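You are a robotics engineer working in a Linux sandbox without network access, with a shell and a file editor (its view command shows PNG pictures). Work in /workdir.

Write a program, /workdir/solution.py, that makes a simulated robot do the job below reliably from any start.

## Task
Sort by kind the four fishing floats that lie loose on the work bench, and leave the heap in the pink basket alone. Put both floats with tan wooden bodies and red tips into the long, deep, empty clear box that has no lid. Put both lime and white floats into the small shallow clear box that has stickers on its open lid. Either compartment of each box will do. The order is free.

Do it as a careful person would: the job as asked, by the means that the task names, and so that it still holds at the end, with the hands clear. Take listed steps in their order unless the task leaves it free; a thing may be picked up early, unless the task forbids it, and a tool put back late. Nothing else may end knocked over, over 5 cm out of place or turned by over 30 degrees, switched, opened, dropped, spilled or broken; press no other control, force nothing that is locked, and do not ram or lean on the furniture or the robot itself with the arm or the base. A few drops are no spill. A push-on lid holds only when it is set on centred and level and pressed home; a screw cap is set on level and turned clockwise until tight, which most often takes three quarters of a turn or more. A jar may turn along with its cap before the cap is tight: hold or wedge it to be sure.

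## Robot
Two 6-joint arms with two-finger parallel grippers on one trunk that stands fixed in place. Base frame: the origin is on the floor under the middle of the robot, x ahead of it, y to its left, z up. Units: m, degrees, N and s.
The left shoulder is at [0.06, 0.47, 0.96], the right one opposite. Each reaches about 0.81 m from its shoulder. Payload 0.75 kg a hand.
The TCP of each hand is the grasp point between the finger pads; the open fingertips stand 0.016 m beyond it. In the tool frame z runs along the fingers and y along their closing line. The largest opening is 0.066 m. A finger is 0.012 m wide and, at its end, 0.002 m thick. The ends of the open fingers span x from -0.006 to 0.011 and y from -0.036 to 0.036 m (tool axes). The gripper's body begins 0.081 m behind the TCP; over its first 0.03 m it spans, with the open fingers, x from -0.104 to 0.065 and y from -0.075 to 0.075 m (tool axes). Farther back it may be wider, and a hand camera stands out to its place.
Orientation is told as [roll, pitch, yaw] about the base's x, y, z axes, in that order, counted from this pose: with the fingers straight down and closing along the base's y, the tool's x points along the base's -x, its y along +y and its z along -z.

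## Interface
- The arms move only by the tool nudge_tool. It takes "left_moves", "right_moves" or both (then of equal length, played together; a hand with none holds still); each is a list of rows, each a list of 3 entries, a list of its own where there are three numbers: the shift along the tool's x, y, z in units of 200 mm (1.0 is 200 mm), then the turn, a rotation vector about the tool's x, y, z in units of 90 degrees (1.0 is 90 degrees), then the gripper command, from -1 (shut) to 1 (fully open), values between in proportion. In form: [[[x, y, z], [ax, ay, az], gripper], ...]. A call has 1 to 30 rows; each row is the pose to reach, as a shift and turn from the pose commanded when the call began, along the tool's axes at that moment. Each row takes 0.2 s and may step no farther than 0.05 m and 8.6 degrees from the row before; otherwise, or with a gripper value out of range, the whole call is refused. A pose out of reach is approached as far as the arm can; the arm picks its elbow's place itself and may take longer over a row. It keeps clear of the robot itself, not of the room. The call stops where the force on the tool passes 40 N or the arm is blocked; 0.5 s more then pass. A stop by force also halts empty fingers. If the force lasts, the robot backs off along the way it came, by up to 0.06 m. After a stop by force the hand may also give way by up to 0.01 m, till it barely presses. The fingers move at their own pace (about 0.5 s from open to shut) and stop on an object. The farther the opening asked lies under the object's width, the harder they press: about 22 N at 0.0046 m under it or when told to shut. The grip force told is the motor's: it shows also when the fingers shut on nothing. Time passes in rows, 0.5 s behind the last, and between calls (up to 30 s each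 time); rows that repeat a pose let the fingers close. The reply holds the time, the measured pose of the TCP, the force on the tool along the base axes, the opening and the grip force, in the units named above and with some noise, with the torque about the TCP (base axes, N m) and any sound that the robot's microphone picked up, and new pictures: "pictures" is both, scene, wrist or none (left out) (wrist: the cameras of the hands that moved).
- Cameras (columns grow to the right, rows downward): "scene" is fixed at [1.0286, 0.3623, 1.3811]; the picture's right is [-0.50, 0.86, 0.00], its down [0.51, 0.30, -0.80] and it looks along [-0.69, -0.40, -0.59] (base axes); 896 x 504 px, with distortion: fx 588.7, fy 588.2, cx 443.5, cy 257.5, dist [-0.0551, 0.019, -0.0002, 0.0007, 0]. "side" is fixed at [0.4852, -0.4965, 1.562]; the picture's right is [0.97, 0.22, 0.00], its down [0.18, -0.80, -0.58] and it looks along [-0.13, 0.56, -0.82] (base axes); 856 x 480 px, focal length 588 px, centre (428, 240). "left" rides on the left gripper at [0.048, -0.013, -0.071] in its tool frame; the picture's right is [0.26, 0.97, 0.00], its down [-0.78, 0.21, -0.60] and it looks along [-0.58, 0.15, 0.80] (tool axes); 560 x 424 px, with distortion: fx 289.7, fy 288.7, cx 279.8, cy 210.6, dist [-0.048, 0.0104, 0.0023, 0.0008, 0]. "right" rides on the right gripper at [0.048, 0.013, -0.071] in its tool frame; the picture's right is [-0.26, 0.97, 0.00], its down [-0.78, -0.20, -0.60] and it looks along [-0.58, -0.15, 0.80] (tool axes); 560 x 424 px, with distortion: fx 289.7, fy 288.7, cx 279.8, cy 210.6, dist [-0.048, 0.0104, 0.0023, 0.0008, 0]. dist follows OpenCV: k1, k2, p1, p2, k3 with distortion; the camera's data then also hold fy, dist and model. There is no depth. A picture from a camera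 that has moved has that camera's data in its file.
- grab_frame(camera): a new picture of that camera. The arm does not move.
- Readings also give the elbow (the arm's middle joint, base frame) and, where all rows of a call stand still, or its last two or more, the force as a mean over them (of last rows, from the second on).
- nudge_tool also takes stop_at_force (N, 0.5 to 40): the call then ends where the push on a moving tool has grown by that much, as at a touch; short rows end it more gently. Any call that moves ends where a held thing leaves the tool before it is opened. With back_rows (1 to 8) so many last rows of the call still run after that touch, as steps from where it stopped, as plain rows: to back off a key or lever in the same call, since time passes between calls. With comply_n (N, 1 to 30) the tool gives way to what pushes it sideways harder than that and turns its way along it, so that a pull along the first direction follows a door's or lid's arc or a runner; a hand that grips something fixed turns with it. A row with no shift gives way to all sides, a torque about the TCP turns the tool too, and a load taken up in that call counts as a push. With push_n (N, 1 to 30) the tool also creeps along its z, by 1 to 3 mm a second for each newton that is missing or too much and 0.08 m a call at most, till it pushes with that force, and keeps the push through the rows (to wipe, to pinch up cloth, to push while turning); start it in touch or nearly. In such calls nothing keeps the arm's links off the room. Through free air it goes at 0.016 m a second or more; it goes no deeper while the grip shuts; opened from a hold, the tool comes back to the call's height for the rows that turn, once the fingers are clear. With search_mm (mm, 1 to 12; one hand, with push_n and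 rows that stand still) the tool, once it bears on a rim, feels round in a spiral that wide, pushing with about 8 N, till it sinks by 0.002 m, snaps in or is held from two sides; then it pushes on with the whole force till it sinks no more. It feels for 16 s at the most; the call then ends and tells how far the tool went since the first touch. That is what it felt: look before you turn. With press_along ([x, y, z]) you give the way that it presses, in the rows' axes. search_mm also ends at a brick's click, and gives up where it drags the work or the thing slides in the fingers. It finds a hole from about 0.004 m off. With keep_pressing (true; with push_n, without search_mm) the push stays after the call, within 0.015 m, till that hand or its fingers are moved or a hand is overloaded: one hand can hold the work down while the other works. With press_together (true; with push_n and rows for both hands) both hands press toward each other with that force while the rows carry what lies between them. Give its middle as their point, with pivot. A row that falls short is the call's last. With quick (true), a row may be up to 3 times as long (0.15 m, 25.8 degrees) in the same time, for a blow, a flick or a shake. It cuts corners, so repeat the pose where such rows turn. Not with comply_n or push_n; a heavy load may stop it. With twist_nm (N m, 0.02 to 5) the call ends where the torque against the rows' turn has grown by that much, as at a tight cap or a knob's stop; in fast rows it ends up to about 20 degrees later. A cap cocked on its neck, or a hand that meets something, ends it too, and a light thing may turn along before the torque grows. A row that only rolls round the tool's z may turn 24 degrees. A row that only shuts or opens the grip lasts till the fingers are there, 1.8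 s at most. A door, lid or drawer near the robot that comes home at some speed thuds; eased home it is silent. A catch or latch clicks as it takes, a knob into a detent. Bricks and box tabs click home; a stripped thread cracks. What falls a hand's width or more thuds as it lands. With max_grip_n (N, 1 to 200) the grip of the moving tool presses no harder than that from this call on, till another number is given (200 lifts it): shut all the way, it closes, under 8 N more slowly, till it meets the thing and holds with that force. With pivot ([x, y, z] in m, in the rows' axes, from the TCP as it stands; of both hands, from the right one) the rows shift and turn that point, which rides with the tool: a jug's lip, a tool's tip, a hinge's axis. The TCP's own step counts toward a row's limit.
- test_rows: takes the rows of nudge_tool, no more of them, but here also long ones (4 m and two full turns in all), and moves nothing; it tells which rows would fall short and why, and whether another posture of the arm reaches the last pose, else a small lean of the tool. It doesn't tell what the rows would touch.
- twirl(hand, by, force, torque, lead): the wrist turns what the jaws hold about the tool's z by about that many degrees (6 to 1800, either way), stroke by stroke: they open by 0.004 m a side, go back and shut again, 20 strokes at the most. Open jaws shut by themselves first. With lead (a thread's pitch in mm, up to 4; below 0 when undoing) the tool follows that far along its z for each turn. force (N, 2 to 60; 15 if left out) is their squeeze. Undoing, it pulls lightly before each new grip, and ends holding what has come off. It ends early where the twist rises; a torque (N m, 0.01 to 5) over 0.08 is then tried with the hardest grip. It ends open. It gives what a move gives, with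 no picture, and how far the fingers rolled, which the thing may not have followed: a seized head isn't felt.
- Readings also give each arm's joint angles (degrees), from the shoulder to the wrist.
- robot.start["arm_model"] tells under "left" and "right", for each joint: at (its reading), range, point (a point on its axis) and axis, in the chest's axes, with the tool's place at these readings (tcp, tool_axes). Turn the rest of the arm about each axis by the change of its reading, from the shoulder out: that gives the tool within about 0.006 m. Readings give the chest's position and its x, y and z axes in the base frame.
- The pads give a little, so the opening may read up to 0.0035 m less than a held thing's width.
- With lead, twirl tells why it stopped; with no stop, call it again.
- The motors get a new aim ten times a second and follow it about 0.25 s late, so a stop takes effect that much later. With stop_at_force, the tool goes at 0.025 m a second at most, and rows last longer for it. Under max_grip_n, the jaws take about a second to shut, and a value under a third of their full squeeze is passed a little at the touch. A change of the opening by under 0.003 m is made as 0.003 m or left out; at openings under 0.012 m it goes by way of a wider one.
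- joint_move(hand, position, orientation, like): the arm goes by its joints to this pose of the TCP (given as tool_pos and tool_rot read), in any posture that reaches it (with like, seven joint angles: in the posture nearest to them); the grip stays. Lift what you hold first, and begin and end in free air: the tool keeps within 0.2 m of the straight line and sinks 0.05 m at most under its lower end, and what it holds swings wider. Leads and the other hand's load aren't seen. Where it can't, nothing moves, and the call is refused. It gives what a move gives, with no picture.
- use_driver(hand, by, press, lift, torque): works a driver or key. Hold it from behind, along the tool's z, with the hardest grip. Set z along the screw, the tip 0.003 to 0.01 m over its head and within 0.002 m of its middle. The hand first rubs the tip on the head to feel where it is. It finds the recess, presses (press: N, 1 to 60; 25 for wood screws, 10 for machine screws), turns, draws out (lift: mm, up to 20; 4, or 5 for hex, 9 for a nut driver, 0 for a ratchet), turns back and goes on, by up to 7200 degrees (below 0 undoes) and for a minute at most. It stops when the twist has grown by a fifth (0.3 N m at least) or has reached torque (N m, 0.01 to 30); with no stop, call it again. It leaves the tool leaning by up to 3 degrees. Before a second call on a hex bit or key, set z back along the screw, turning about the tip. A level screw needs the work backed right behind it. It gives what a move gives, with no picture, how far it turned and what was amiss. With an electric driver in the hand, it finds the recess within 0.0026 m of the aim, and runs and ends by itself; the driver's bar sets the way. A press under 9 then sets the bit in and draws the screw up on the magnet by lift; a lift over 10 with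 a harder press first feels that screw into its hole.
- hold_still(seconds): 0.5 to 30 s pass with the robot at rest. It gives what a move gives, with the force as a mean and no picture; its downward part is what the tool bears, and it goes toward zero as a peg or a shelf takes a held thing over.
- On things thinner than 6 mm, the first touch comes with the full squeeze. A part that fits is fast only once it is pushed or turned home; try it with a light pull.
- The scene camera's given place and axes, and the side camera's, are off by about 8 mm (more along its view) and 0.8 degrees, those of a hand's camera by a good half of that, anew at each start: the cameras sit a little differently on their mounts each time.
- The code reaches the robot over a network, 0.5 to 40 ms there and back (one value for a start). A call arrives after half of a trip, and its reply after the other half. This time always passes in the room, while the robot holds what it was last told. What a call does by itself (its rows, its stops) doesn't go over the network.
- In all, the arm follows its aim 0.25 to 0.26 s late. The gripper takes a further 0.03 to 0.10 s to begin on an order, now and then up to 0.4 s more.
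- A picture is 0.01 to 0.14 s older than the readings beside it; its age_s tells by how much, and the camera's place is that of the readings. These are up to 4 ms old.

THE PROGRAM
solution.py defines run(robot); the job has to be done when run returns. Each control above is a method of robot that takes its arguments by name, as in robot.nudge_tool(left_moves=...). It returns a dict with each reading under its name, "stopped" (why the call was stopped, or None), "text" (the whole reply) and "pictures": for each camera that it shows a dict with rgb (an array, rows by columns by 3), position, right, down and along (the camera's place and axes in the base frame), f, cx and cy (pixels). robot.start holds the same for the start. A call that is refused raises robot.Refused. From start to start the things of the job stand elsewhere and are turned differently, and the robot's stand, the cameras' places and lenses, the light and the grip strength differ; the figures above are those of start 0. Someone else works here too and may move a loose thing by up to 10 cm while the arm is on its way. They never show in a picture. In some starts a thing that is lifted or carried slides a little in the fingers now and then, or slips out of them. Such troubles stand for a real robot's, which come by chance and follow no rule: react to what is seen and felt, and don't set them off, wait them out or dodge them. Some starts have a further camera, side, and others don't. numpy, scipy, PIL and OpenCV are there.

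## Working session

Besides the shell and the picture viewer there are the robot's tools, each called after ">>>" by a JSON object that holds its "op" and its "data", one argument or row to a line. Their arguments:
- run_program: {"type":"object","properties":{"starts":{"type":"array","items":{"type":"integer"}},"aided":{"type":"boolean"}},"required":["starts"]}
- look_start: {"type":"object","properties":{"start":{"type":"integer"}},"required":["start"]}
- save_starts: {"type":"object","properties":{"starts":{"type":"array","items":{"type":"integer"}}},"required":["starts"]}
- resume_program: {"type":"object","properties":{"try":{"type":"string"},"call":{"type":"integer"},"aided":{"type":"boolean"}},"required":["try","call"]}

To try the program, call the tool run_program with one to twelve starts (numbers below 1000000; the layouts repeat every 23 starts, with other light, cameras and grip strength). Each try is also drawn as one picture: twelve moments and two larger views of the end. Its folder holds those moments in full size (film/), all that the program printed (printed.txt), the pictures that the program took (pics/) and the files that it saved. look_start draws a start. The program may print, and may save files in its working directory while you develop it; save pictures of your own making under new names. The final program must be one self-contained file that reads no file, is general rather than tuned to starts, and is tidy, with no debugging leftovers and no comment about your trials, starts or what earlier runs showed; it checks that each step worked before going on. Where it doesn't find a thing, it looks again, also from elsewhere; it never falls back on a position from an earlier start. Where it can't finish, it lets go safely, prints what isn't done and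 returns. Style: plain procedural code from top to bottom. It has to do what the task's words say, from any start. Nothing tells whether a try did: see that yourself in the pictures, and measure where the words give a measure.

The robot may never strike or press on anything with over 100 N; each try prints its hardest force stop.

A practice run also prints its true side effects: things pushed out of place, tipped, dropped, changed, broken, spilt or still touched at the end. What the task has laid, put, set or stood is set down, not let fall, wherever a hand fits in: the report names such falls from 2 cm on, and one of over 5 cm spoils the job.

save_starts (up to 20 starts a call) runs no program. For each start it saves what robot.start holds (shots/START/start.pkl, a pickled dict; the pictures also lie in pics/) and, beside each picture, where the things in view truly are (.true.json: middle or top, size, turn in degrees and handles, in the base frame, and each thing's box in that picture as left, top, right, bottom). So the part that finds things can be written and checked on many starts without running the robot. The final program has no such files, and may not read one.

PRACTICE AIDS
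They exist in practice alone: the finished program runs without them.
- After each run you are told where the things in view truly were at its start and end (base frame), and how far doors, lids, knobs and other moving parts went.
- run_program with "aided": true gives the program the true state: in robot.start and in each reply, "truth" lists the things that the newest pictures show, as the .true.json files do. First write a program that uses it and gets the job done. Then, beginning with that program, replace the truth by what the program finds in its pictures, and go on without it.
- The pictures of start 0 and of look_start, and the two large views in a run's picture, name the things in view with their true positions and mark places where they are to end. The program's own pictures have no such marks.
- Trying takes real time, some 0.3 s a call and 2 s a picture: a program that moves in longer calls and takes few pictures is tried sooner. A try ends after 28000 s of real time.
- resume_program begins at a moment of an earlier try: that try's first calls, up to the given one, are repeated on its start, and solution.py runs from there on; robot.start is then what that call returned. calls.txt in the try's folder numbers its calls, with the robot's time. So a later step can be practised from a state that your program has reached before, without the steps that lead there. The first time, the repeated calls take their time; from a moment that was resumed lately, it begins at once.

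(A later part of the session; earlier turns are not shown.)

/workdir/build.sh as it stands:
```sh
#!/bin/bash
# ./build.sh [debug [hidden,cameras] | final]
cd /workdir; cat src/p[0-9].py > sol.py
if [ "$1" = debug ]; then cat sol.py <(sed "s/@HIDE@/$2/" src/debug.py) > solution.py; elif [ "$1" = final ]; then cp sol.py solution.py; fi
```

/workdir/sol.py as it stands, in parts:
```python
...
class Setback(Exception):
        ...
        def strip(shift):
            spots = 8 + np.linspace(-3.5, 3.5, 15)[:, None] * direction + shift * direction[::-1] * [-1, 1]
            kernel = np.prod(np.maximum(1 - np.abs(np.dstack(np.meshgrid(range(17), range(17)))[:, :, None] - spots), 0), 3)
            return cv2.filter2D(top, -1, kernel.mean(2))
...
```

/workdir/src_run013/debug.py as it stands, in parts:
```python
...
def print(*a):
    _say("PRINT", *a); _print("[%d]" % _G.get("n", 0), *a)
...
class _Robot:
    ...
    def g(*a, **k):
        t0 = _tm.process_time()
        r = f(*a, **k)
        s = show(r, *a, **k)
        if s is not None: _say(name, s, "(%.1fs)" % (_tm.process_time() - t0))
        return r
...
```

```bash
cd /workdir && cat src/p3.py src/p4.py
```

```text
# ------------------------------------------------------------------ moving the arms

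def leads(world, hand, q):
    """By how much the commands must lead the motors, against weight and friction, going backward and forward."""
    tcp, axes, _ = forward(world, hand, q)
    return LEAD + LEAD_PER_METRE * np.linalg.norm((tcp - 0.13 * axes[:, 2] - shoulder(world, hand))[:2])


def take_over(robot, world):
    """Command the poses that the arms rest in, since all rows count from the commanded poses."""
    for hand in HANDS:
        arm = world["arm"][hand]
        arm["aim"] = arm["command"] = read_joints(world, hand)
        command = arm["aim"] + leads(world, hand, arm["aim"]).mean(0)
        tcp, axes, _ = forward(world, hand, command)
        angles = Rotation.from_matrix(axes @ FINGERS_DOWN).as_euler("xyz", degrees=True)
        try:
            world["reading"] = robot.joint_move(hand=hand, position=tcp.tolist(), orientation=angles.tolist(),
                                                like=list(world["reading"][hand + "_joint angles"]))
            arm["command"] = command
        except robot.Refused as refusal:
            print("the", hand, "arm goes on from its measured pose:", refusal)


def send(robot, world, hand, commands, **options):
    """Play a series of commanded motor angles as rows; gives why they were stopped, if they were."""
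    arm = world["arm"][hand]
    grip = 2 * arm["opening"] / FULL_OPENING - 1
    for first in range(0, len(commands), 24):
        chunk = commands[first:first + 24]
        tcp, axes, _ = forward(world, hand, arm["command"])
        poses = [forward(world, hand, q) for q in chunk]
        rows = [[((at - tcp) @ axes / 0.2).tolist(), (turn_of(axes.T @ turned) / (90 * DEG)).tolist(), float(grip)]
                for at, turned, _ in poses]
        world["reading"] = reply = robot.nudge_tool(**{hand + "_moves": rows}, **options)
        arm["command"] = chunk[-1]
        if reply["stopped"]:
            take_over(robot, world)
            return reply["stopped"]
    return None


def commands_for(world, hand, aims):
    """The commands that lead the motors through the aims against their friction, slowly at a stretched elbow."""
    arm = world["arm"][hand]
    commands = [arm["command"]]
    for before, aim in zip([arm["aim"]] + aims, aims):
        backward, onward = leads(world, hand, aim)
        kept = np.clip(commands[-1] - before, backward, onward)
        command = aim + np.where(np.abs(aim - before) < 0.02 * DEG, kept, np.where(aim > before, onward, backward))
        (a, a_axes, _), (b, b_axes, _) = forward(world, hand, commands[-1]), forward(world, hand, command)
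        flexing = abs(command[2] - commands[-1][2]) * (min(aim[2], before[2]) < 45 * DEG)
        rows = 1 + int(max(np.linalg.norm(b - a) / 0.04, np.linalg.norm(turn_of(a_axes.T @ b_axes)) / (7.2 * DEG),
                           flexing / (0.8 * DEG)))
        commands += list(np.linspace(commands[-1], command, rows + 1)[1:])
    return commands[1:] + commands[-1:]


def drive(robot, world, hand, aims):
    """Move through these motor angles. On a stretched arm friction alone may trip the force limit; then it goes on."""
    arm = world["arm"][hand]
    for _ in range(5):
        stopped = send(robot, world, hand, commands_for(world, hand, aims))
        if not stopped:
            arm["aim"] = aims[-1]
            return
        if "force" not in stopped or wrist_distance(world, hand, *true_pose(world, hand)) < EASY_REACH - 0.03:
            break
        nearest = np.abs(np.array(aims) - arm["aim"]).sum(1).argmin()
        aims = aims[min(nearest + 1, len(aims) - 1):]
    raise Setback(stopped)


def relax(robot, world, hand):
    """Rest the arm where it is, so that it presses on nothing."""
    arm = world["arm"][hand]
    arm["aim"] = read_joints(world, hand)
    rest = arm["aim"] + leads(world, hand, arm["aim"]).mean(0)
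    send(robot, world, hand, list(np.linspace(arm["command"], rest, 4)[1:]))


def set_fingers(robot, world, hand, opening):
    arm = world["arm"][hand]
    arm["opening"] = opening
    if all(send(robot, world, hand, [arm["command"]] * 3, max_grip_n=GRIP_FORCE) for _ in range(3)):
        raise Setback(f"the {hand} fingers keep being stopped")


def is_holding(world, hand):
    return world["arm"][hand]["opening"] == 0 and 0.003 < world["reading"][hand + "_width"] < 0.018


def line(world, hand, start, end):
    """Poses from start to end, easing in and out, with the wrist on a straight course over the bench."""
    q0, q1 = posture(world, hand, *start), posture(world, hand, *end)
    pace = 0.014 if min(start[0][2], end[0][2]) < TRAVEL_HEIGHT - 0.01 else 0.028
    count = 2 + int(1.3 * max(np.linalg.norm(end[0] - start[0]) / pace, np.abs(q1 - q0).max() / (6 * DEG)))
    even = np.arange(1, count + 1) / count
    poses = []
    for share in 0.4 * even + 0.6 * even ** 2 * (3 - 2 * even):
        axes = pose_at(world, hand, q0 + share * (q1 - q0))[1]
        swing = (axes[:, 2] - (1 - share) * start[1][:, 2] - share * end[1][:, 2]) * [WRIST_TO_TCP, WRIST_TO_TCP, 0]
        poses.append((start[0] + share * (end[0] - start[0]) + swing, axes))
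    return poses


def lean_to_reach(world, hand, pose, pivot, reach):
    """A pose, leaned outward about a pivot as far as it takes to bring the wrist within reach."""
    step = turn_by(unit(np.cross(pivot - shoulder(world, hand), UP)) * DEG)
    tcp, axes = pose
    for _ in range(55):
        if wrist_distance(world, hand, tcp, axes) <= reach:
            break
        tcp, axes = pivot + step @ (tcp - pivot), step @ axes
    return tcp, axes


def above(pose, height):
    return pose[0] + UP * height, pose[1]


def raised(world, hand, pose, height):
    """The pose straight above the given one, unless that is at this height already."""
    tcp = np.r_[pose[0][:2], max(pose[0][2], height)]
    return lean_to_reach(world, hand, (tcp, pose[1]), tcp, WRIST_REACH + 0.003)


def follow(robot, world, hand, corners):
    """Move through these poses, from where the hand is."""
    corners = [pose_at(world, hand, world["arm"][hand]["aim"])] + corners
    poses = [pose for a, b in zip(corners, corners[1:]) for pose in line(world, hand, a, b)]
    drive(robot, world, hand, [posture(world, hand, *pose) for pose in poses])
    if np.linalg.norm(true_pose(world, hand)[0] - pose_at(world, hand, world["arm"][hand]["aim"])[0]) > 0.012:
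        take_over(robot, world)
        raise Setback(f"the {hand} hand hasn't got to where it was sent")


def travel(robot, world, hand, goal, height=TRAVEL_HEIGHT):
    """Go up to a safe height, across, and down to the goal."""
    here = true_pose(world, hand)
    corners = [raised(world, hand, here, height)] if here[0][2] < height - 0.005 else []
    corners += [raised(world, hand, goal, height)] if goal[0][2] < height - 0.005 else []
    follow(robot, world, hand, corners + [goal])


def lower(robot, world, hand, goal):
    """Go on straight down to a pose in short steps, until something holds the hand up; gives the way left."""
    short = true_pose(world, hand)[0][2] - goal[0][2]
    planned = pose_at(world, hand, world["arm"][hand]["aim"])[0][2] - goal[0][2]
    while planned > 0.0005:
        step = min(planned, np.clip(0.3 * planned, 0.0025, 0.009))
        planned -= step
        drive(robot, world, hand, [posture(world, hand, *above(goal, planned))])
        before, short = short, true_pose(world, hand)[0][2] - goal[0][2]
        if short - planned > 0.004 and before - short < 0.4 * step:
            relax(robot, world, hand)
            break
    return short


def park(robot, world, hand):
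    goal = PARKING[hand], tool_axes(heading(PARKING[hand] - shoulder(world, hand)))
    if np.linalg.norm(true_pose(world, hand)[0] - goal[0]) > 0.06:
        travel(robot, world, hand, goal)

# ------------------------------------------------------------------ planning where the hand fits

def finger_balls(opening, z, held):
    """For each opening, points on the fingers and in a float that they hold, and the points' radii."""
    apart = opening[:, None, None, None] * [[[0, 0.5, 0]], [[0, -0.5, 0]]]
    points = (finger_points(0, z) + apart).reshape(len(opening), -1, 3)
    radii = np.zeros(points.shape[1])
    if held:
        middles, sizes = float_balls(held["kind"], held["centre"], held["axis"])
        points = np.concatenate([points, np.broadcast_to(middles, (len(opening),) + middles.shape)], 1)
        radii = np.r_[radii, sizes]
    return points, radii


def drop_below(axes, opening, held):
    """How far the lowest point of the fingers, or of what they hold, lies under the TCP."""
    points, radii = finger_balls(opening, FINGER[:2, 0], held)
    return (radii - (points * axes[:, None, 2]).sum(2)).max(1)


def block_distance(points, low, high):
    """The distance of points, given as (pose, xyz, point), to a block; negative inside it."""
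    beyond = np.maximum(low[:, None] - points, points - high[:, None])
    return np.sqrt((np.maximum(beyond, 0) ** 2).sum(1)) + np.minimum(beyond.max(1), 0)


def wall_room(box, along, across):
    """How far a place in a compartment, measured from the box's middle, is from the nearest wall."""
    x, y = BOXES[box]["half"]
    return np.minimum(np.minimum(along - 0.001, x - along), y - np.abs(across)) - WALL


def clearance(world, tcp, axes, opening, held=None, inside=None):
    """For each pose, the room between the hand and the things around; the fingers may be inside a box or lid."""
    local, radii = finger_balls(opening, np.r_[np.arange(0.016, -0.045, -0.007), -0.052, -0.065], held)
    fingers, body = tcp[..., None] + axes @ local.transpose(0, 2, 1), tcp[..., None] + axes @ BODY.T
    gaps = [body[:, 2] - BENCH - 0.014, block_distance(body, *STAND)]
    for box in world["found"]:
        origin, turned = box_pose(world, box)
        if np.linalg.norm(tcp - origin, axis=1).min() > 0.3:
            continue
        (x, y), height, lid = (BOXES[box][key] for key in ("half", "height", "lid"))
        block = np.array([-x, -y, -1]), np.array([x, lid[1] if lid and inside != "lid" else y, height])
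        gaps.append(block_distance(turned.T @ (body - origin[:, None]), *block))
        points = turned.T @ (fingers - origin[:, None])
        if box == inside:
            wall = wall_room(box, points[:, 0] * np.sign(points[:, 0, :1]), points[:, 1])
            above = points[:, 2] - height
            gaps.append(np.where((wall > 0) & (above > 0), np.hypot(wall, above), np.maximum(wall, above)) - radii)
        else:
            gaps.append(block_distance(points, *block) - radii)
    low = local[0, :, 2] + radii > 0
    for other in world["floats"]:
        if np.linalg.norm(tcp - other["centre"], axis=1).min() < 0.09:
            for middle, size in zip(*float_balls(other["kind"], other["centre"], level(other["yaw"]))):
                apart = np.sqrt(((fingers[:, :, low] - middle[:, None]) ** 2).sum(1)) - size - radii[low]
                gaps.append(0.005 + 0.6 * apart)                # brushing a float matters less
    return np.min([gap.min(1) for gap in gaps], 0)


def excess(value, limit, scale):
    return (np.maximum(value - limit, 0) / scale) ** 2


def pose_cost(world, hand, tcp, axes, opening, held, inside):
    """How awkward each pose is, with the way straight down to it; under 1 or so is easy."""
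    above = np.c_[tcp[:, :2], np.full(len(tcp), TRAVEL_HEIGHT)]
    reach = np.maximum(wrist_distance(world, hand, tcp, axes), wrist_distance(world, hand, above, axes))
    spin = np.abs(spin_of(world, hand, tcp, axes))
    room = clearance(world, tcp, axes, opening, held, inside)
    return (excess(reach, WRIST_REACH - 0.001, 0.001) + excess(reach, EASY_REACH, 0.011)
            + excess(spin, 135 * DEG, 2 * DEG) + excess(spin, 0, 240 * DEG)
            + excess(-room, -0.008, 0.002) + excess(-room, -0.022, 0.014)
            + excess(np.arccos(-axes[:, 2, 2].clip(-1, 1)), 0, 35 * DEG))


def cheapest(world, costs, low, high, near):
    """The parameters within bounds that cost least; where near is given, those close to it."""
    span = np.subtract(high, low)

    def score(tries):
        strayed = 0 if near is None else (((tries - near) / (0.1 * span)) ** 2).sum(1)
        return -costs(tries.clip(low, high))[0] - (((tries - tries.clip(low, high)) / span) ** 2).sum(1) - strayed

    if near is None:
        tries = refine(world, score, world["rng"].uniform(low, high, (2000, len(span))), 0.08 * span, 9, 24, 14, 0.82)[0]
    else:
        tries = np.array([near] * 4)
    best = refine(world, score, tries, 0.035 * span, 14, 4, 40, 0.84)[0][0].clip(low, high)
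    cost, tcp, axes = (value[0] for value in costs(best[None]))
    return {"cost": float(cost), "pose": (tcp, axes), "choice": best}


def leaning_axes(world, hand, points, spin, sideways, outward):
    """Tool axes for fingertips at these points, leaning outward as told, or farther if reach calls for it."""
    away = points - shoulder(world, hand)
    distance, lever = np.hypot(away[:, 0], away[:, 1]), WRIST_TO_TCP + PAD[2]
    for height in (BENCH + 0.01, TRAVEL_HEIGHT - 0.01):
        under = shoulder(world, hand)[2] - height
        slant = np.hypot(distance, under)
        sine = (slant ** 2 + lever ** 2 - (WRIST_REACH - 0.001) ** 2) / (2 * lever * np.cos(sideways) * slant)
        outward = np.maximum(outward, np.arcsin(sine.clip(-1, 1)) - np.arctan2(under, distance))
    leaned = Rotation.from_euler("ZYX", np.c_[heading(away), -outward, sideways]).as_matrix()
    return leaned @ tool_axes(spin)


def plan_grasp(world, hand, target, flip, near=None):
    """The pose in which the open fingertips stand on either side of a float, touching what it lies on."""
    inside = resting_place(world, target["centre"])

    def costs(tries):
        skew, roll, pitch, opening = tries.T
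        axes = tool_axes(target["yaw"] + flip + skew, roll, pitch)
        rise = drop_below(axes, opening, None) - FLOAT_RADIUS + axes[:, 2, 0] * PAD[0]
        depth = rise / -axes[:, 2, 2]
        tcp = target["centre"] - axes[..., 0] * PAD[0] - axes[..., 2] * depth[:, None]
        bite = FINGER[0, 0] - depth
        leeway = (opening - 2 * FLOAT_RADIUS / np.cos(skew) - 0.01 * np.abs(np.tan(skew))) / 2
        cost = excess(-bite, -0.0058, 0.0012) + excess(-leeway, -0.008, 0.0025) + excess(np.abs(skew), 0, 20 * DEG)
        return cost + pose_cost(world, hand, tcp, axes, opening, None, inside), tcp, axes

    plan = cheapest(world, costs, [-40 * DEG, -25 * DEG, -42 * DEG, 0.019], [40 * DEG, 25 * DEG, 42 * DEG, 0.034], near)
    tcp, axes = plan["pose"]
    lie = level(target["yaw"]) @ axes * [1, 0, 1]
    held = {"kind": target["kind"], "centre": (target["centre"] - tcp) @ axes, "axis": unit(lie)}
    return dict(plan, hand=hand, flip=flip, opening=plan["choice"][3], held=held)


def plan_sidestep(world, grasp):
    """The level shift that draws a pinched float out from under a lid before it is lifted; mostly none."""
    steps = np.vstack([np.zeros(3)] + [far * level(np.arange(16) * np.pi / 8) for far in (0.007, 0.013, 0.02, 0.028)])
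    tcp, axes = grasp["pose"][0] + steps, np.broadcast_to(grasp["pose"][1], (len(steps), 3, 3))
    opening, inside = np.full(len(steps), 2 * FLOAT_RADIUS), resting_place(world, grasp["origin"])
    room = np.min([clearance(world, tcp + UP * up, axes, opening, grasp["held"], inside) for up in (0.003, 0.02)], 0)
    return steps[np.argmin(excess(-room, -0.006, 0.002) + excess(np.linalg.norm(steps, axis=1), 0, 0.012))]


def plan_release(world, hand, held, box, spot=None, near=None):
    """The pose in which to let a float go: low over the floor of a box, or else on the bench at a spot.

    On the bench it is laid so that it points at the other arm, which can then lean along it.
    """
    origin, turned = box_pose(world, box) if box else (np.r_[spot[:2], BENCH], np.eye(3))
    x, y = BOXES[box]["half"] - 0.014 if box else (0.003, 0.003)
    floor = BENCH + (BOX_FLOOR if box else 0)

    def costs(tries):
        points, opening = origin + tries[:, 3:5] @ turned.T[:2], np.full(len(tries), LETTING_GO)
        axes = leaning_axes(world, hand, points, *tries.T[:3])
        offset = axes @ held["centre"]
        tcp = points - offset
        tcp[:, 2] = floor + drop_below(axes, opening, held) + tries[:, 5]
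        fall = tcp[:, 2] + offset[:, 2] - floor - FLOAT_RADIUS
        cost = excess(fall, 0, 0.008 if box else 0.004) + excess(fall, 0.013, 0.0015)
        yaw = heading(axes @ held["axis"])
        if box:
            for end in FLOATS[held["kind"]]["at"][0], FLOATS[held["kind"]]["at"][-1]:
                lying = tries[:, 3:5] + (level(yaw) @ turned)[:, :2] * end / 1000
                cost = cost + excess(-wall_room(box, lying[:, 0] * np.sign(tries[:, 3]), lying[:, 1]), -0.004, 0.003)
        else:
            cost = cost + (np.sin(yaw - heading(origin - shoulder(world, other_hand(hand)))) / 0.4) ** 2
        return cost + pose_cost(world, hand, tcp, axes, opening, held, box), tcp, axes

    low, high = [-140 * DEG, -20 * DEG, -10 * DEG, -x, -y, 0.001], [140 * DEG, 20 * DEG, 42 * DEG, x, y, 0.02]
    plans = [cheapest(world, costs, low, high, near)]
    while near is None and len(plans) < 4 and 5 < min(plan["cost"] for plan in plans) < TOO_AWKWARD * 2:
        plans.append(cheapest(world, costs, low, high, None))
    plan = min(plans, key=lambda one: one["cost"])
    tcp, axes = plan["pose"]
    return dict(plan, box=box, spot=spot, fall=(tcp + axes @ held["centre"])[2] - floor - FLOAT_RADIUS)


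def other_hand(hand):
    return HANDS[1 - HANDS.index(hand)]


def plan_handover(world, hand, held, origin):
    """Where to lay a float down for the other hand: between the places that are known to be on the bench."""
    other, home = other_hand(hand), FLOATS[held["kind"]]["box"]
    places = np.array([origin] + world["picked at"] + [box_pose(world, box)[0] for box in sorted(world["found"])])
    spots = world["rng"].dirichlet(np.full(len(places), 0.4), 300) @ places
    spots[:, 2] = BENCH + FLOAT_RADIUS
    upright = np.broadcast_to(FINGERS_DOWN, (len(spots), 3, 3))
    rough = excess(-clearance(world, spots + UP * 0.01, upright, np.full(len(spots), 0.03)), -0.025, 0.006)
    rough += sum(excess(wrist_distance(world, h, spots, upright), EASY_REACH, 0.04) for h in HANDS)
    rough += excess(np.linalg.norm(spots - origin, axis=1), 0, 0.1)
    plans = []
    for spot in spots[np.argsort(rough)[:3]]:
        laid = {"kind": held["kind"], "centre": spot, "yaw": heading(spot - shoulder(world, other))}
        release, grasp = plan_release(world, hand, held, None, spot), plan_grasp(world, other, laid, 0.0)
        onward = grasp["cost"] + plan_release(world, other, grasp["held"], home)["cost"]
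        plans.append(dict(release, cost=release["cost"] + onward + HANDOVER_COST))
    return min(plans, key=lambda plan: plan["cost"])


def plan_transfer(world, target):
    """The grasp, by either hand and either way round, and the release that bring a float on most easily."""
    home = FLOATS[target["kind"]]["box"]
    grasps = sorted((plan_grasp(world, hand, target, flip) for hand in HANDS for flip in (0.0, np.pi)),
                    key=lambda plan: plan["cost"])
    best, least = None, np.inf
    for handover in (False, True):
        for grasp in grasps:
            if grasp["cost"] + handover * (HANDOVER_COST + 3) < least:
                hand, held = grasp["hand"], grasp["held"]
                release = (plan_handover(world, hand, held, target["centre"]) if handover
                           else plan_release(world, hand, held, home))
                if grasp["cost"] + release["cost"] < least:
                    best, least = (grasp, release), grasp["cost"] + release["cost"]
    return best


def carry_height(world, hand, goal, held):
    """The least height of the TCP at which a float can be carried to above a goal."""
    here = true_pose(world, hand)
    for height in np.arange(BENCH + 0.06, TRAVEL_HEIGHT + 0.015, 0.005):
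        poses = line(world, hand, raised(world, hand, here, height), raised(world, hand, goal, height))
        tcp, axes = (np.array(part) for part in zip(*poses))
        if clearance(dict(world, floats=[]), tcp, axes, np.full(len(tcp), LETTING_GO), held).min() > 0.015:
            break
    return height
```

```bash
cd /workdir && cat src/p5.py; cat src/debug.py
```

```text
# ------------------------------------------------------------------ looking

def take_shot(robot, world, name):
    return make_shot(world, name, robot.grab_frame(camera=name)["pictures"][name])


def digest(world, shot, boxes=tuple(BOXES)):
    """Bring the boxes and the calibration up to date from a shot, and note in it which boxes it bears out."""
    if shot["name"] in HANDS:
        mask_fingers(world, shot)
    for box in boxes:
        world["cov"][world["slot"][box], world["slot"][box]] += (0.006 * BOX_SPREAD) ** 2
    shot["boxes"] = [box for box in boxes if observe_box(world, shot, box)]
    forget(world, "play", 0)
    return shot


def go_to_view(robot, world, hand, point, spin=0.0, ahead=0.11, distance=0.2):
    """Bring a hand's camera to where it sees a point on the bench past the fingers."""
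    point = np.r_[point[:2], BENCH]
    axes = tool_axes(heading(point - shoulder(world, hand)) + spin)
    view = lean_to_reach(world, hand, (point - axes @ [-ahead, 0, distance], axes), point, EASY_REACH)
    park(robot, world, other_hand(hand))
    travel(robot, world, hand, raised(world, hand, view, TRAVEL_HEIGHT))


def shots_from_all_round(robot, world, hands):
    """Pictures by the hands of one part of the bench after another, each from two sides."""
    for spin in (0, 50 * DEG):
        for hand in hands:
            for point in LOOKOUTS[hand]:
                go_to_view(robot, world, hand, point, spin if hand == "right" else -spin)
                yield take_shot(robot, world, hand)


def fixed_shots(robot, world):
    for hand in HANDS:
        park(robot, world, hand)
    return [take_shot(robot, world, name) for name in world["fixed"]]


def nearest_hand(world, point):
    return min(HANDS, key=lambda hand: np.linalg.norm(point - shoulder(world, hand)))


def find_boxes(robot, world, shots):
    """Find the boxes that aren't known, in these shots or else with the hands' cameras."""
    def adopt(box, shots, least):
        traces = [(search_box(world, shot, box, WORK_AREA), shot) for shot in shots]
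        trace, shot = max(traces, key=lambda pair: pair[0]["score"], default=({"score": 0}, None))
        if trace["score"] > least and is_whole_box(trace):
            absorb_box(world, shot, box, trace)
            forget(world, "play", 0)

    for box in sorted(set(BOXES) - world["found"]):
        adopt(box, shots, 0.62)
    views = shots_from_all_round(robot, world, HANDS)
    while len(world["found"]) < len(BOXES):
        shot = next(views, None)
        if shot is None:
            raise Setback("a box can't be found")
        mask_fingers(world, shot)
        for box in sorted(set(BOXES) - world["found"]):
            adopt(box, [shot], 0.7)


def calibrate(robot, world, hand):
    """Find out how an arm and its camera truly stand, from views of the nearer box or, if need be, of both."""
    clear_views, mounted = 0, False
    for box in sorted(BOXES, key=lambda name: np.linalg.norm(box_pose(world, name)[0] - shoulder(world, hand))):
        shots = []
        for spin, ahead, distance in ((0, 0.14, 0.23), (-50 * DEG, 0.10, 0.2), (50 * DEG, 0.10, 0.17)):
            go_to_view(robot, world, hand, box_pose(world, box)[0], spin, ahead, distance)
            shots.append(take_shot(robot, world, hand))
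        mounted = mounted or calibrate_mount(world, shots)
        clear_views += sum(box in digest(world, shot, [box])["boxes"] for shot in reversed(shots))
        if clear_views >= 2:
            world["calibrated"].add(hand)
            return
    world.update(first_beliefs())
    raise Setback(f"the {hand} hand doesn't see the boxes where they were expected")


def is_home(world, one):
    return box_holding(world, one["centre"]) == FLOATS[one["kind"]]["box"]


def remoteness(world, one):
    """How far a float lies from the arm that serves its box."""
    hand = nearest_hand(world, box_pose(world, FLOATS[one["kind"]]["box"])[0])
    return np.linalg.norm(one["centre"] - shoulder(world, hand))


def note_floats(world, shot, area):
    """The floats that a shot shows in an area; they replace earlier sightings at the same places."""
    seen = see_floats(world, shot, area)
    world["floats"] = seen + [old for old in world["floats"]
                              if all(np.linalg.norm(old["centre"] - new["centre"]) > 0.018 for new in seen)]
    return seen


def count_in_box(robot, world, kind, wanted):
    """How many floats of a kind lie in their box; while they are too few, it looks from up to three sides."""
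    box, most = FLOATS[kind]["box"], 0
    hand = nearest_hand(world, box_pose(world, box)[0])
    for spin in (0, 60 * DEG, -60 * DEG):
        go_to_view(robot, world, hand, box_pose(world, box)[0], spin, 0.09, 0.2)
        shot = digest(world, take_shot(robot, world, hand))
        seen = note_floats(world, shot, around(box_pose(world, box)[0], 0.2))
        if box in shot["boxes"]:
            most = max(most, sum(one["kind"] == kind and is_home(world, one) for one in seen))
        if most >= wanted:
            break
    world["sorted"][kind] = most
    return most


def find_strays(robot, world):
    """The floats that aren't in their boxes yet, the easiest first; none only when all are counted there."""
    if len(world["calibrated"]) < len(HANDS):
        find_boxes(robot, world, fixed_shots(robot, world))
        for hand in HANDS:
            calibrate(robot, world, hand)
    shots = fixed_shots(robot, world)
    seen = distinct([one for shot in shots for one in see_floats(world, digest(world, shot), WORK_AREA)], 0.016)
    seen = [one for one in seen if all(np.linalg.norm(one["centre"] - at) > 0.015 for at in world["phantoms"])]
    world["floats"] = distinct(seen + [one for one in world["floats"] if is_home(world, one)], 0.016)
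    if all(is_home(world, one) for one in world["floats"]):
        if min(count_in_box(robot, world, kind, FLOATS_OF_A_KIND) for kind in FLOATS) >= FLOATS_OF_A_KIND:
            return []
    views = shots_from_all_round(robot, world, HANDS)
    while all(is_home(world, one) for one in world["floats"]):
        shot = next(views, None)
        if shot is None:
            raise Setback("a float can't be found")
        note_floats(world, digest(world, shot), WORK_AREA)
    return sorted((one for one in world["floats"] if not is_home(world, one)), key=lambda one: remoteness(world, one))


# ------------------------------------------------------------------ moving one float

def look_for(robot, world, hand, target, radius):
    """A float as the hand's camera sees it now, within a radius of where it was; None if it is gone."""
    world["floats"] = [one for one in world["floats"] if one is not target]
    seen = note_floats(world, digest(world, take_shot(robot, world, hand)), around(target["centre"], radius + 0.03))
    seen = [one for one in seen if one["kind"] == target["kind"] and not is_home(world, one)]
    found = min(seen, key=lambda one: np.linalg.norm(one["centre"] - target["centre"]), default=None)
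    if found is None or np.linalg.norm(found["centre"] - target["centre"]) > radius:
        return None
    world["floats"] = [one for one in world["floats"] if one is not found]
    return found


def has_moved(one, earlier):
    return np.linalg.norm(one["centre"] - earlier["centre"]) > 0.012 or abs(wrap(one["yaw"] - earlier["yaw"])) > 15 * DEG


def close_in(robot, world, target):
    """Bring the open fingers to just over a float, looking on the way; gives the grasp and the release."""
    world["floats"] = [one for one in world["floats"] if one is not target]
    for _ in range(4):
        grasp, release = plan_transfer(world, target)
        hand, axes, planned = grasp["hand"], grasp["pose"][1], target
        view = lean_to_reach(world, hand, (target["centre"] - axes @ [-0.04, 0, 0.14], axes), target["centre"], EASY_REACH)
        park(robot, world, other_hand(hand))
        travel(robot, world, hand, raised(world, hand, view, TRAVEL_HEIGHT))
        target = look_for(robot, world, hand, planned, 0.13)
        if target is None:
            world["phantoms"].append(planned["centre"])
            raise Setback(f"the {planned['kind']} float isn't where it was")
        if has_moved(target, planned):
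            continue
        grasp = plan_grasp(world, hand, target, grasp["flip"], grasp["choice"])
        if grasp["cost"] > 1.3 * TOO_AWKWARD or release["cost"] > 2 * TOO_AWKWARD:
            raise Setback(f"no hand fits at the {target['kind']} float or at its box")
        world["arm"][hand]["opening"] = grasp["opening"]
        travel(robot, world, hand, above(grasp["pose"], 0.038))
        target = look_for(robot, world, hand, target, 0.02)
        if target is None or has_moved(target, planned):
            raise Setback(f"the {planned['kind']} float has moved")
        grasp = plan_grasp(world, hand, target, grasp["flip"], grasp["choice"])
        if grasp["cost"] < TOO_AWKWARD:
            return dict(grasp, origin=target["centre"]), release
    raise Setback(f"the {target['kind']} float keeps moving")


def pinch(robot, world, grasp):
    """Set the fingertips lightly on the bench beside the float, shut them and lift it."""
    hand, pose = grasp["hand"], grasp["pose"]
    arm = world["arm"][hand]
    arm["opening"] = grasp["opening"]
    follow(robot, world, hand, [above(pose, 0.024), above(pose, 0.015)])
    on_lid = resting_place(world, grasp["origin"]) == "lid"
    depth = -0.003 if on_lid else 0.008                         # the lid wouldn't bear a touch
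    if lower(robot, world, hand, above(pose, -depth)) - depth > 0.0065:
        raise Setback("the fingers have landed on something")
    for _ in range(3):
        set_fingers(robot, world, hand, 0)
        if world["reading"][hand + "_width"] < 0.016:
            break
        set_fingers(robot, world, hand, grasp["opening"])       # a fingertip has caught, as on the bench's edge
        drive(robot, world, hand, [posture(world, hand, *above(true_pose(world, hand), 0.002))])
    if not 0.007 < world["reading"][hand + "_width"] < 0.016:
        set_fingers(robot, world, hand, grasp["opening"])
        raise Setback("the fingers have missed the float")
    arm["held"] = grasp["held"]
    if not on_lid:
        world["picked at"].append(grasp["origin"])
    step = plan_sidestep(world, grasp)
    aside = pose[0] + step, pose[1]
    follow(robot, world, hand, ([above(pose, 0.004), above(aside, 0.004)] if step.any() else []) + [above(aside, 0.03)])
    check_hold(robot, world, hand)


def check_hold(robot, world, hand):
    """Make sure that the float is still in the fingers and see how it lies there; gives the shot."""
    arm = world["arm"][hand]
    if not is_holding(world, hand):
        raise Setback("the float has slipped out")
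    shot = take_shot(robot, world, hand)
    arm["held"] = see_held_float(world, shot, arm["held"]) or arm["held"]
    return shot


def confirm_box(robot, world, hand, box):
    """Make sure where a box stands, when the camera of the hand that holds a float over it can't tell."""
    for name in world["fixed"]:
        if box in digest(world, take_shot(robot, world, name))["boxes"]:
            return
    for spin in (0, 50 * DEG):
        go_to_view(robot, world, hand, box_pose(world, box)[0], spin, ahead=0.0, distance=0.16)
        if box in digest(world, check_hold(robot, world, hand))["boxes"]:
            return
    raise Setback(f"the {box} box isn't where it was")


def set_down(robot, world, hand, release):
    """Carry the held float to its box or spot, check the place from close by, lower it and let go."""
    arm, box = world["arm"][hand], release["box"]
    release = plan_release(world, hand, arm["held"], box, release["spot"], release["choice"])
    for _ in range(3):
        height = carry_height(world, hand, release["pose"], arm["held"])
        travel(robot, world, hand, raised(world, hand, release["pose"], height), height)
        if box not in digest(world, check_hold(robot, world, hand))["boxes"] + [None]:
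            confirm_box(robot, world, hand, box)
        planned, release = release, plan_release(world, hand, arm["held"], box, release["spot"], release["choice"])
        if release["cost"] > planned["cost"] + 3:
            release = min(release, plan_release(world, hand, arm["held"], box, release["spot"]), key=lambda p: p["cost"])
        if release["cost"] > 2 * TOO_AWKWARD:
            raise Setback("the hand doesn't fit where the float is to go")
        if np.linalg.norm((release["pose"][0] - true_pose(world, hand)[0])[:2]) < 0.015:
            break
    height = max(height, carry_height(world, hand, release["pose"], arm["held"]))
    top = raised(world, hand, release["pose"], height)
    travel(robot, world, hand, above(top, -0.008), height)
    if lower(robot, world, hand, release["pose"]) + release["fall"] > 0.024:
        raise Setback("the hand is held up on the way down")
    if not is_holding(world, hand):
        raise Setback("the float has slipped out")
    set_fingers(robot, world, hand, LETTING_GO)
    arm["held"] = None
    withdraw(robot, world, hand)


def withdraw(robot, world, hand):
    """Lift a hand straight up out of the things, and open it if it is empty."""
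    here = true_pose(world, hand)
    if here[0][2] < TRAVEL_HEIGHT - 0.005:
        follow(robot, world, hand, [raised(world, hand, here, TRAVEL_HEIGHT)])
    if not is_holding(world, hand) and world["arm"][hand]["opening"] < FULL_OPENING:
        world["arm"][hand]["held"] = None
        set_fingers(robot, world, hand, FULL_OPENING)


def move_float(robot, world, target):
    """Bring a float to its box, or to where the other hand can take it on, and see that it has arrived."""
    kind = target["kind"]
    grasp, release = close_in(robot, world, target)
    hand, box = grasp["hand"], release["box"]
    pinch(robot, world, grasp)
    try:
        set_down(robot, world, hand, release)
    except Setback as setback:
        if not is_holding(world, hand):
            raise
        print("trying again:", setback)
        withdraw(robot, world, hand)
        if box:
            confirm_box(robot, world, hand, box)
        set_down(robot, world, hand, release)
    if box:
        wanted = min(world["sorted"][kind] + 1, FLOATS_OF_A_KIND)
        if count_in_box(robot, world, kind, wanted) < wanted:
            raise Setback(f"the {kind} float isn't to be seen in the {box} box")
    else:
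        go_to_view(robot, world, hand, release["spot"])
        seen = note_floats(world, digest(world, take_shot(robot, world, hand)), around(release["spot"], 0.06))
        if not any(one["kind"] == kind for one in seen):
            raise Setback(f"the {kind} float isn't where it was laid down")
    print(f"a {kind} float is set down", f"in the {box} box" if box else "for the other hand")


def free_hands(robot, world):
    """After a setback: lay a float that is still held back where it came from, and lift the hands clear."""
    for hand in HANDS:
        held = world["arm"][hand]["held"]
        if held and is_holding(world, hand):
            origin = world["picked at"][-1]
            set_down(robot, world, hand, plan_release(world, hand, held, box_holding(world, origin), origin))
        withdraw(robot, world, hand)


# ------------------------------------------------------------------ the job

def run(robot):
    world = new_world(robot.start)
    take_over(robot, world)
    setbacks, done = 0, False
    for _ in range(ROUNDS):
        try:
            free_hands(robot, world)
            if setbacks and setbacks % PATIENCE == 0:
                world.update(first_beliefs())
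            strays = find_strays(robot, world)
            done = not strays
            if done:
                break
            move_float(robot, world, strays[setbacks % len(strays)])
            setbacks = 0
        except (Setback, robot.Refused) as setback:
            print("setback:", setback)
            setbacks += 1
            if setbacks == 3 * PATIENCE:
                break
    for _ in range(3):
        try:
            free_hands(robot, world)
            for hand in HANDS:
                park(robot, world, hand)
            break
        except (Setback, robot.Refused) as setback:
            print("setback:", setback)
    if done:
        print("done: both wooden floats lie in the deep box and both lime floats in the shallow box")
        return
    for kind, count in world["sorted"].items():
        if count < FLOATS_OF_A_KIND:
            print(f"not done: {FLOATS_OF_A_KIND - count} of the {kind} floats not seen in the {FLOATS[kind]['box']} box")


# ================================================================== DEBUG ONLY
import pickle as _pk, time as _tm, traceback as _tb
_HIDE = "@HIDE@".split(",")
_LOG, _TXT = [], []
_G = {}
def _say(*a):
    _TXT.append("[%3d %5.1f] " % (_G.get("n", 0), _G.get("t", 0)) + " ".join(str(x) for x in a))
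_print = print
def print(*a):
    _say("PRINT", *a); _print("[%d]" % _G.get("n", 0), *a)
def _slim(r):
    d = {k: v for k, v in r.items() if k not in ("pictures",)}
    d["pictures"] = {k: dict(p, rgb=cv2.imencode(".jpg", p["rgb"], [1, 97, cv2.IMWRITE_JPEG_SAMPLING_FACTOR, cv2.IMWRITE_JPEG_SAMPLING_FACTOR_444])[1]) for k, p in (r.get("pictures") or {}).items()}
    return d
class _Robot:
    def __init__(s, r):
        s.r = r; s.Refused = r.Refused
        s.start = dict(r.start, pictures={k: v for k, v in r.start["pictures"].items() if k not in _HIDE})
        _LOG.append(("start", None, _slim(r.start), None)); s.truth(r.start)
    def truth(s, r):
        for t in r.get("truth") or []:
            if "float" in t["name"] or t["name"].endswith("box"):
                key = (t["name"], tuple(t["centre"]))
                if key not in _G.setdefault("tr", set()):
                    _G["tr"].add(key); _say("   TRUTH", t["name"], t["centre"], t["yaw"], t["tilt"])
    def fumble(s, kw):
        w = _G["w"]; hand = "left" if "left_moves" in kw else "right"; rows = kw[hand + "_moves"]; arm = w["arm"][hand]
        rng = _G.setdefault("rng", np.random.default_rng(int(abs(s.start["pictures"]["left"]["f"]) * 1e3)))
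        if not arm["held"] or len(rows) < 14 or rows[0][2] > -1 or _G.get("drops", 0) >= 2: return None
        tcp, axes = pose_at(w, hand, arm["aim"]); o, t = box_pose(w, "shallow")
        P = np.array([(tcp + axes @ (np.array(r[0]) * 0.2) - o) @ t for r in rows])
        over = np.flatnonzero((abs(P[:, 0]) < 0.045) & (P[:, 1] > 0.065) & (P[:, 1] < 0.12))
        if len(over) and not _G.get("lid"): k = over[len(over) // 2] + 1; _G["lid"] = True
        elif rng.random() < 0.3: k = int(rng.integers(3, len(rows)))
        else: return None
        _G["drops"] = _G.get("drops", 0) + 1
        s.r.nudge_tool(**{hand + "_moves": rows[:k]})
        s.r.nudge_tool(**{hand + "_moves": [[[0, 0, 0], [0, 0, 0], -0.4]] * 2})
        r = s.r.nudge_tool(**{hand + "_moves": [[[0, 0, 0], [0, 0, 0], -1]] * 2})
        _say("FUMBLE", hand, k, len(rows), _mm(P[k - 1]))
        return dict(r, stopped="the held thing has left the tool")
    def __getattr__(s, name):
        def call(**kw):
            try:
                r = s.fumble(kw) if name == "nudge_tool" and "drop" in _HIDE else None
                r = r or getattr(s.r, name)(**kw)
            except s.r.Refused as e:
                _say("REFUSED", name, e); raise
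            _G["n"] = _G.get("n", 0) + 1; _G["t"] = r.get("t", _G.get("t", 0))
            w = _G.get("w")
            _LOG.append((name, kw, _slim(r), w and dict(x=w["x"].copy(), cov=w["cov"].astype(np.float64) if name == "grab_frame" else None, found=set(w["found"]), calibrated=set(w["calibrated"]), held={h: a["held"] for h, a in w["arm"].items()})))
            if r.get("stopped"): _say("STOPPED", r["stopped"])
            for line in r["text"].split("\n"):
                if "sound" in line or "heard" in line: _say("SOUND", line)
            s.truth(r)
            return r
        return call
def _mm(v): return np.round(np.asarray(v) * 1000, 1)
def _wrap(name, show):
    f = globals()[name]
    def g(*a, **k):
        t0 = _tm.process_time()
        r = f(*a, **k)
        s = show(r, *a, **k)
        if s is not None: _say(name, s, "(%.1fs)" % (_tm.process_time() - t0))
        return r
    globals()[name] = g
def _nw(r, *a): _G["w"] = r
_wrap("new_world", _nw)
def _fl(f): return f and "%s %s %.0f L%.2f S%.1f" % (f["kind"], _mm(f["centre"]), f["yaw"] / DEG, f["likeness"], f["strength"])
def _drive(r, robot, w, h, aims):
    e = true_pose(w, h)[0] - pose_at(w, h, aims[-1])[0]
    return "%s n%d at %s err %s dq %s F %s w %.4f" % (h, len(aims), _mm(true_pose(w, h)[0]).round(), _mm(e), np.round((read_joints(w, h) - aims[-1]) / DEG, 1), w["reading"][h + "_contact_force"], w["reading"][h + "_width"])
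_wrap("drive", _drive)
_wrap("set_fingers", lambda r, robot, w, h, o: "%s %.3f -> %.4f %.1fN z %.1f" % (h, o, w["reading"][h + "_width"], w["reading"][h + "_grasp_force"], true_pose(w, h)[0][2] * 1000))
_wrap("lower", lambda r, *a: "short %.1f" % (r * 1000))
_wrap("see_floats", lambda r, w, s, a: s["name"] + " " + " | ".join(_fl(f) for f in r))
_wrap("see_held_float", lambda r, w, s, h: "%s -> %s" % ((_mm(h["centre"]), h["axis"].round(2)), r and (_mm(r["centre"]), r["axis"].round(2), round(r["likeness"], 2))))
_wrap("match_known_box", lambda r, w, s, b: "%s %s %d/%d x%d %.2f" % (s["name"], b, r["count"], r["expected"], r["crossed"], r["score"]))
_wrap("search_box", lambda r, w, s, b, a: "%s %s %d/%d %.2f %s" % (s["name"], b, r["count"], r["expected"], r["score"], np.round(r.get("pose", np.zeros(3)) / [.001, .001, DEG])))
def _ab(r, w, s, b, t):
    return "%s%s %s play %s" % (b, " NEW" if "pose" in t else "", np.round(w["x"][w["slot"][b]] / [.001, .001, DEG], 1), np.round(w["x"][w["slot"]["play"]] / np.r_[[.001] * 3, [DEG] * 3], 1))
_wrap("absorb_box", _ab)
def _arm(w, h): return np.round(w["x"][w["slot"][h]] / np.r_[[DEG] * 6, [.001] * 6, [DEG] * 3], 1)
_wrap("calibrate", lambda r, robot, w, h: "%s %s" % (h, _arm(w, h)))
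_wrap("calibrate_mount", lambda r, w, s: "%s %s" % (r, _arm(w, s[0]["name"])[9:]))
def _gs(g): return "%s g %.1f %s" % (g["hand"], g["cost"], np.round(g["choice"] / [DEG, DEG, DEG, .001]))
def _rs(r): return "r %.1f %s %s fall %.0f" % (r["cost"], r["box"] or r["spot"].round(3), np.round(r["choice"] / [DEG, DEG, DEG, .001, .001, .001]), r["fall"] * 1000)
_wrap("plan_transfer", lambda r, *a: _gs(r[0]) + " " + _rs(r[1]))
_wrap("plan_grasp", lambda r, w, h, t, f, near=None: None if near is None else _gs(r))
_wrap("plan_release", lambda r, w, h, held, b, spot=None, near=None: None if near is None else _rs(r))
_wrap("plan_sidestep", lambda r, *a: "%s" % _mm(r) if r.any() else None)
_wrap("carry_height", lambda r, *a: "%.3f" % r)
_run = run
def run(robot):
    np.set_printoptions(suppress=True, linewidth=200)
    try:
        _run(_Robot(robot))
    except BaseException:
        _say(_tb.format_exc()); _print(_tb.format_exc()[-700:])
    finally:
        w = _G.get("w")
        if w:
            for h in w["arm"]: _say(h, _arm(w, h))
        _say("cpu %.0f" % _tm.process_time())
        open("trace.txt", "w").write("\n".join(_TXT) + "\n")
        _pk.dump(_LOG, open("log.pkl", "wb"))
```

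```bash
cd /workdir && cp -r src src_run014 && ./build.sh && cat > lint.py <<'EOF'
import ast, sys, re
src = open(sys.argv[1]).read()
tree = ast.parse(src)
for i, l in enumerate(src.split("\n"), 1):
    if len(l) > 120: print("long", i, len(l), l.strip()[:90])
    if l.rstrip() != l: print("trail", i)
for m in re.finditer(r"\n{4,}", src): print("blank", src[:m.start()].count("\n") + 1)
loads = {n.id for n in ast.walk(tree) if isinstance(n, ast.Name) and isinstance(n.ctx, ast.Load)}
top = set()
for n in tree.body:
    if isinstance(n, (ast.FunctionDef, ast.ClassDef)): top.add(n.name)
    elif isinstance(n, ast.Assign): top |= {t.id for t in n.targets if isinstance(t, ast.Name)}
    elif isinstance(n, (ast.Import, ast.ImportFrom)): top |= {(a.asname or a.name) for a in n.names}
print("unused top", top - loads)
import builtins
for f in tree.body:
    if isinstance(f, ast.FunctionDef):
        st = {n.id for n in ast.walk(f) if isinstance(n, ast.Name) and isinstance(n.ctx, ast.Store)}
        ar = {a.arg for g in ast.walk(f) if isinstance(g, (ast.FunctionDef, ast.Lambda)) for a in g.args.args + ([g.args.kwarg] if g.args.kwarg else [])}
        inner = {g.name for g in ast.walk(f) if isinstance(g, ast.FunctionDef) and g is not f} | {h.name for h in ast.walk(f) if isinstance(h, ast.ExceptHandler) and h.name}
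        ld = {n.id for n in ast.walk(f) if isinstance(n, ast.Name) and isinstance(n.ctx, ast.Load)}
        if (st | ar) - ld - {"_"}: print("unused local", f.name, (st | ar) - ld - {"_"})
        if (st | ar) & top: print("shadows", f.name, (st | ar) & top)
        if ld - st - ar - top - inner - set(dir(builtins)): print("undefined", f.name, ld - st - ar - top - inner - set(dir(builtins)))
EOF
python lint.py sol.py; cat ed.py; cat ev.py
```

```text
long 508 121 soft = gaussian_filter1d(maximum_filter1d(strength, 2 * int(blur) + 1, axis=1), max(0.7, 0
long 515 133 tries = np.vstack([best, np.repeat(best, 20, 0) + rng.multivariate_normal(np.zeros(6), jit
long 632 124 kernel = np.prod(np.maximum(1 - np.abs(np.dstack(np.meshgrid(range(17), range(17)))[:, :, 
long 635 122 ridges.append(cv2.GaussianBlur(cv2.dilate(ridge.astype(np.float32), np.ones((4, 4))), (0, 
long 779 123 tries = np.c_[spot[:2] + along * np.c_[np.cos(yaws), np.sin(yaws)] + across * np.c_[-np.si
long 1140 121 tries = refine(world, score, world["rng"].uniform(low, high, (2000, len(span))), 0.08 * sp
long 1431 121 return np.linalg.norm(one["centre"] - earlier["centre"]) > 0.012 or abs(wrap(one["yaw"] - 
long 1440 123 view = lean_to_reach(world, hand, (target["centre"] - axes @ [-0.04, 0, 0.14], axes), targ
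long 1524 121 release = min(release, plan_release(world, hand, arm["held"], box, release["spot"]), key=l
long 1624 121 print(f"not done: {FLOATS_OF_A_KIND - count} of the {kind} floats not seen in the {FLOATS[
blank 315
unused top {'run'}
shadows forward {'line'}
shadows clearance {'above'}
shadows pose_cost {'above'}
def sub(f,a,b):
    f='/workdir/src/'+f+'.py'; s=open(f).read(); assert s.count(a)==1,(f,s.count(a),a); open(f,'w').write(s.replace(a,b))
def cut(f,a,b,new):
    f='/workdir/src/'+f+'.py'; s=open(f).read(); i=s.index(a); j=s.index(b,i); open(f,'w').write(s[:i]+new+s[j:])
# events per run: things moved while not held, falls at release, slides in the fingers
import sys,glob,pickle,numpy as np
from scipy.optimize import linear_sum_assignment as lsa
for d in sorted(sum([glob.glob('/workdir/runs/'+a+'*') for a in sys.argv[1:]],[])):
    L=pickle.load(open(d+'/log.pkl','rb')); known={}; out=[]; falls=[]; lastheld=None; prevw={}
    for n,(name,kw,r,s) in enumerate(L):
        T=[t for t in r.get('truth') or [] if 'float' in t['name'] or t['name'].endswith('sorting box')]
        for nm in set(t['name'] for t in T):
            new=np.array([t['centre'] for t in T if t['name']==nm]); old=known.setdefault(nm,[])
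            if not old: known[nm]=list(new); continue
            C=np.linalg.norm(new[:,None]-np.array(old)[None],axis=2); i,j=lsa(np.sqrt(C))
            for a in range(len(new)):
                if a not in i: old.append(new[a])
            for a,b in zip(i,j):
                if 'float' in nm and len(old)<2 and C[a,b]>0.03 and new[a][2]<0.775 and old[b][2]<0.775: old.append(new[a]); continue
                if 'box' in nm and C[a,b]>0.0015: out.append('%d %s %.0fmm'%(n,nm[:4],C[a,b]*1e3))
                if 'float' in nm and C[a,b]>0.012 and new[a][2]<0.772 and old[b][2]<0.772: out.append('%d %s moved %.0fmm'%(n,nm[:6],C[a,b]*1e3))
                if 'float' in nm and new[a][2]<old[b][2]-0.002 and name=='nudge_tool' and ('max_grip_n' in kw or r.get('stopped')): falls.append('%d:%.0f'%(n,(old[b][2]-new[a][2])*1e3))
                old[b]=new[a]
        if r.get('stopped'): out.append('%d STOP %s'%(n,r['stopped'][:70]))
    print(d.split('/')[-1],'falls',' '.join(falls),'|','; '.join(out))
```

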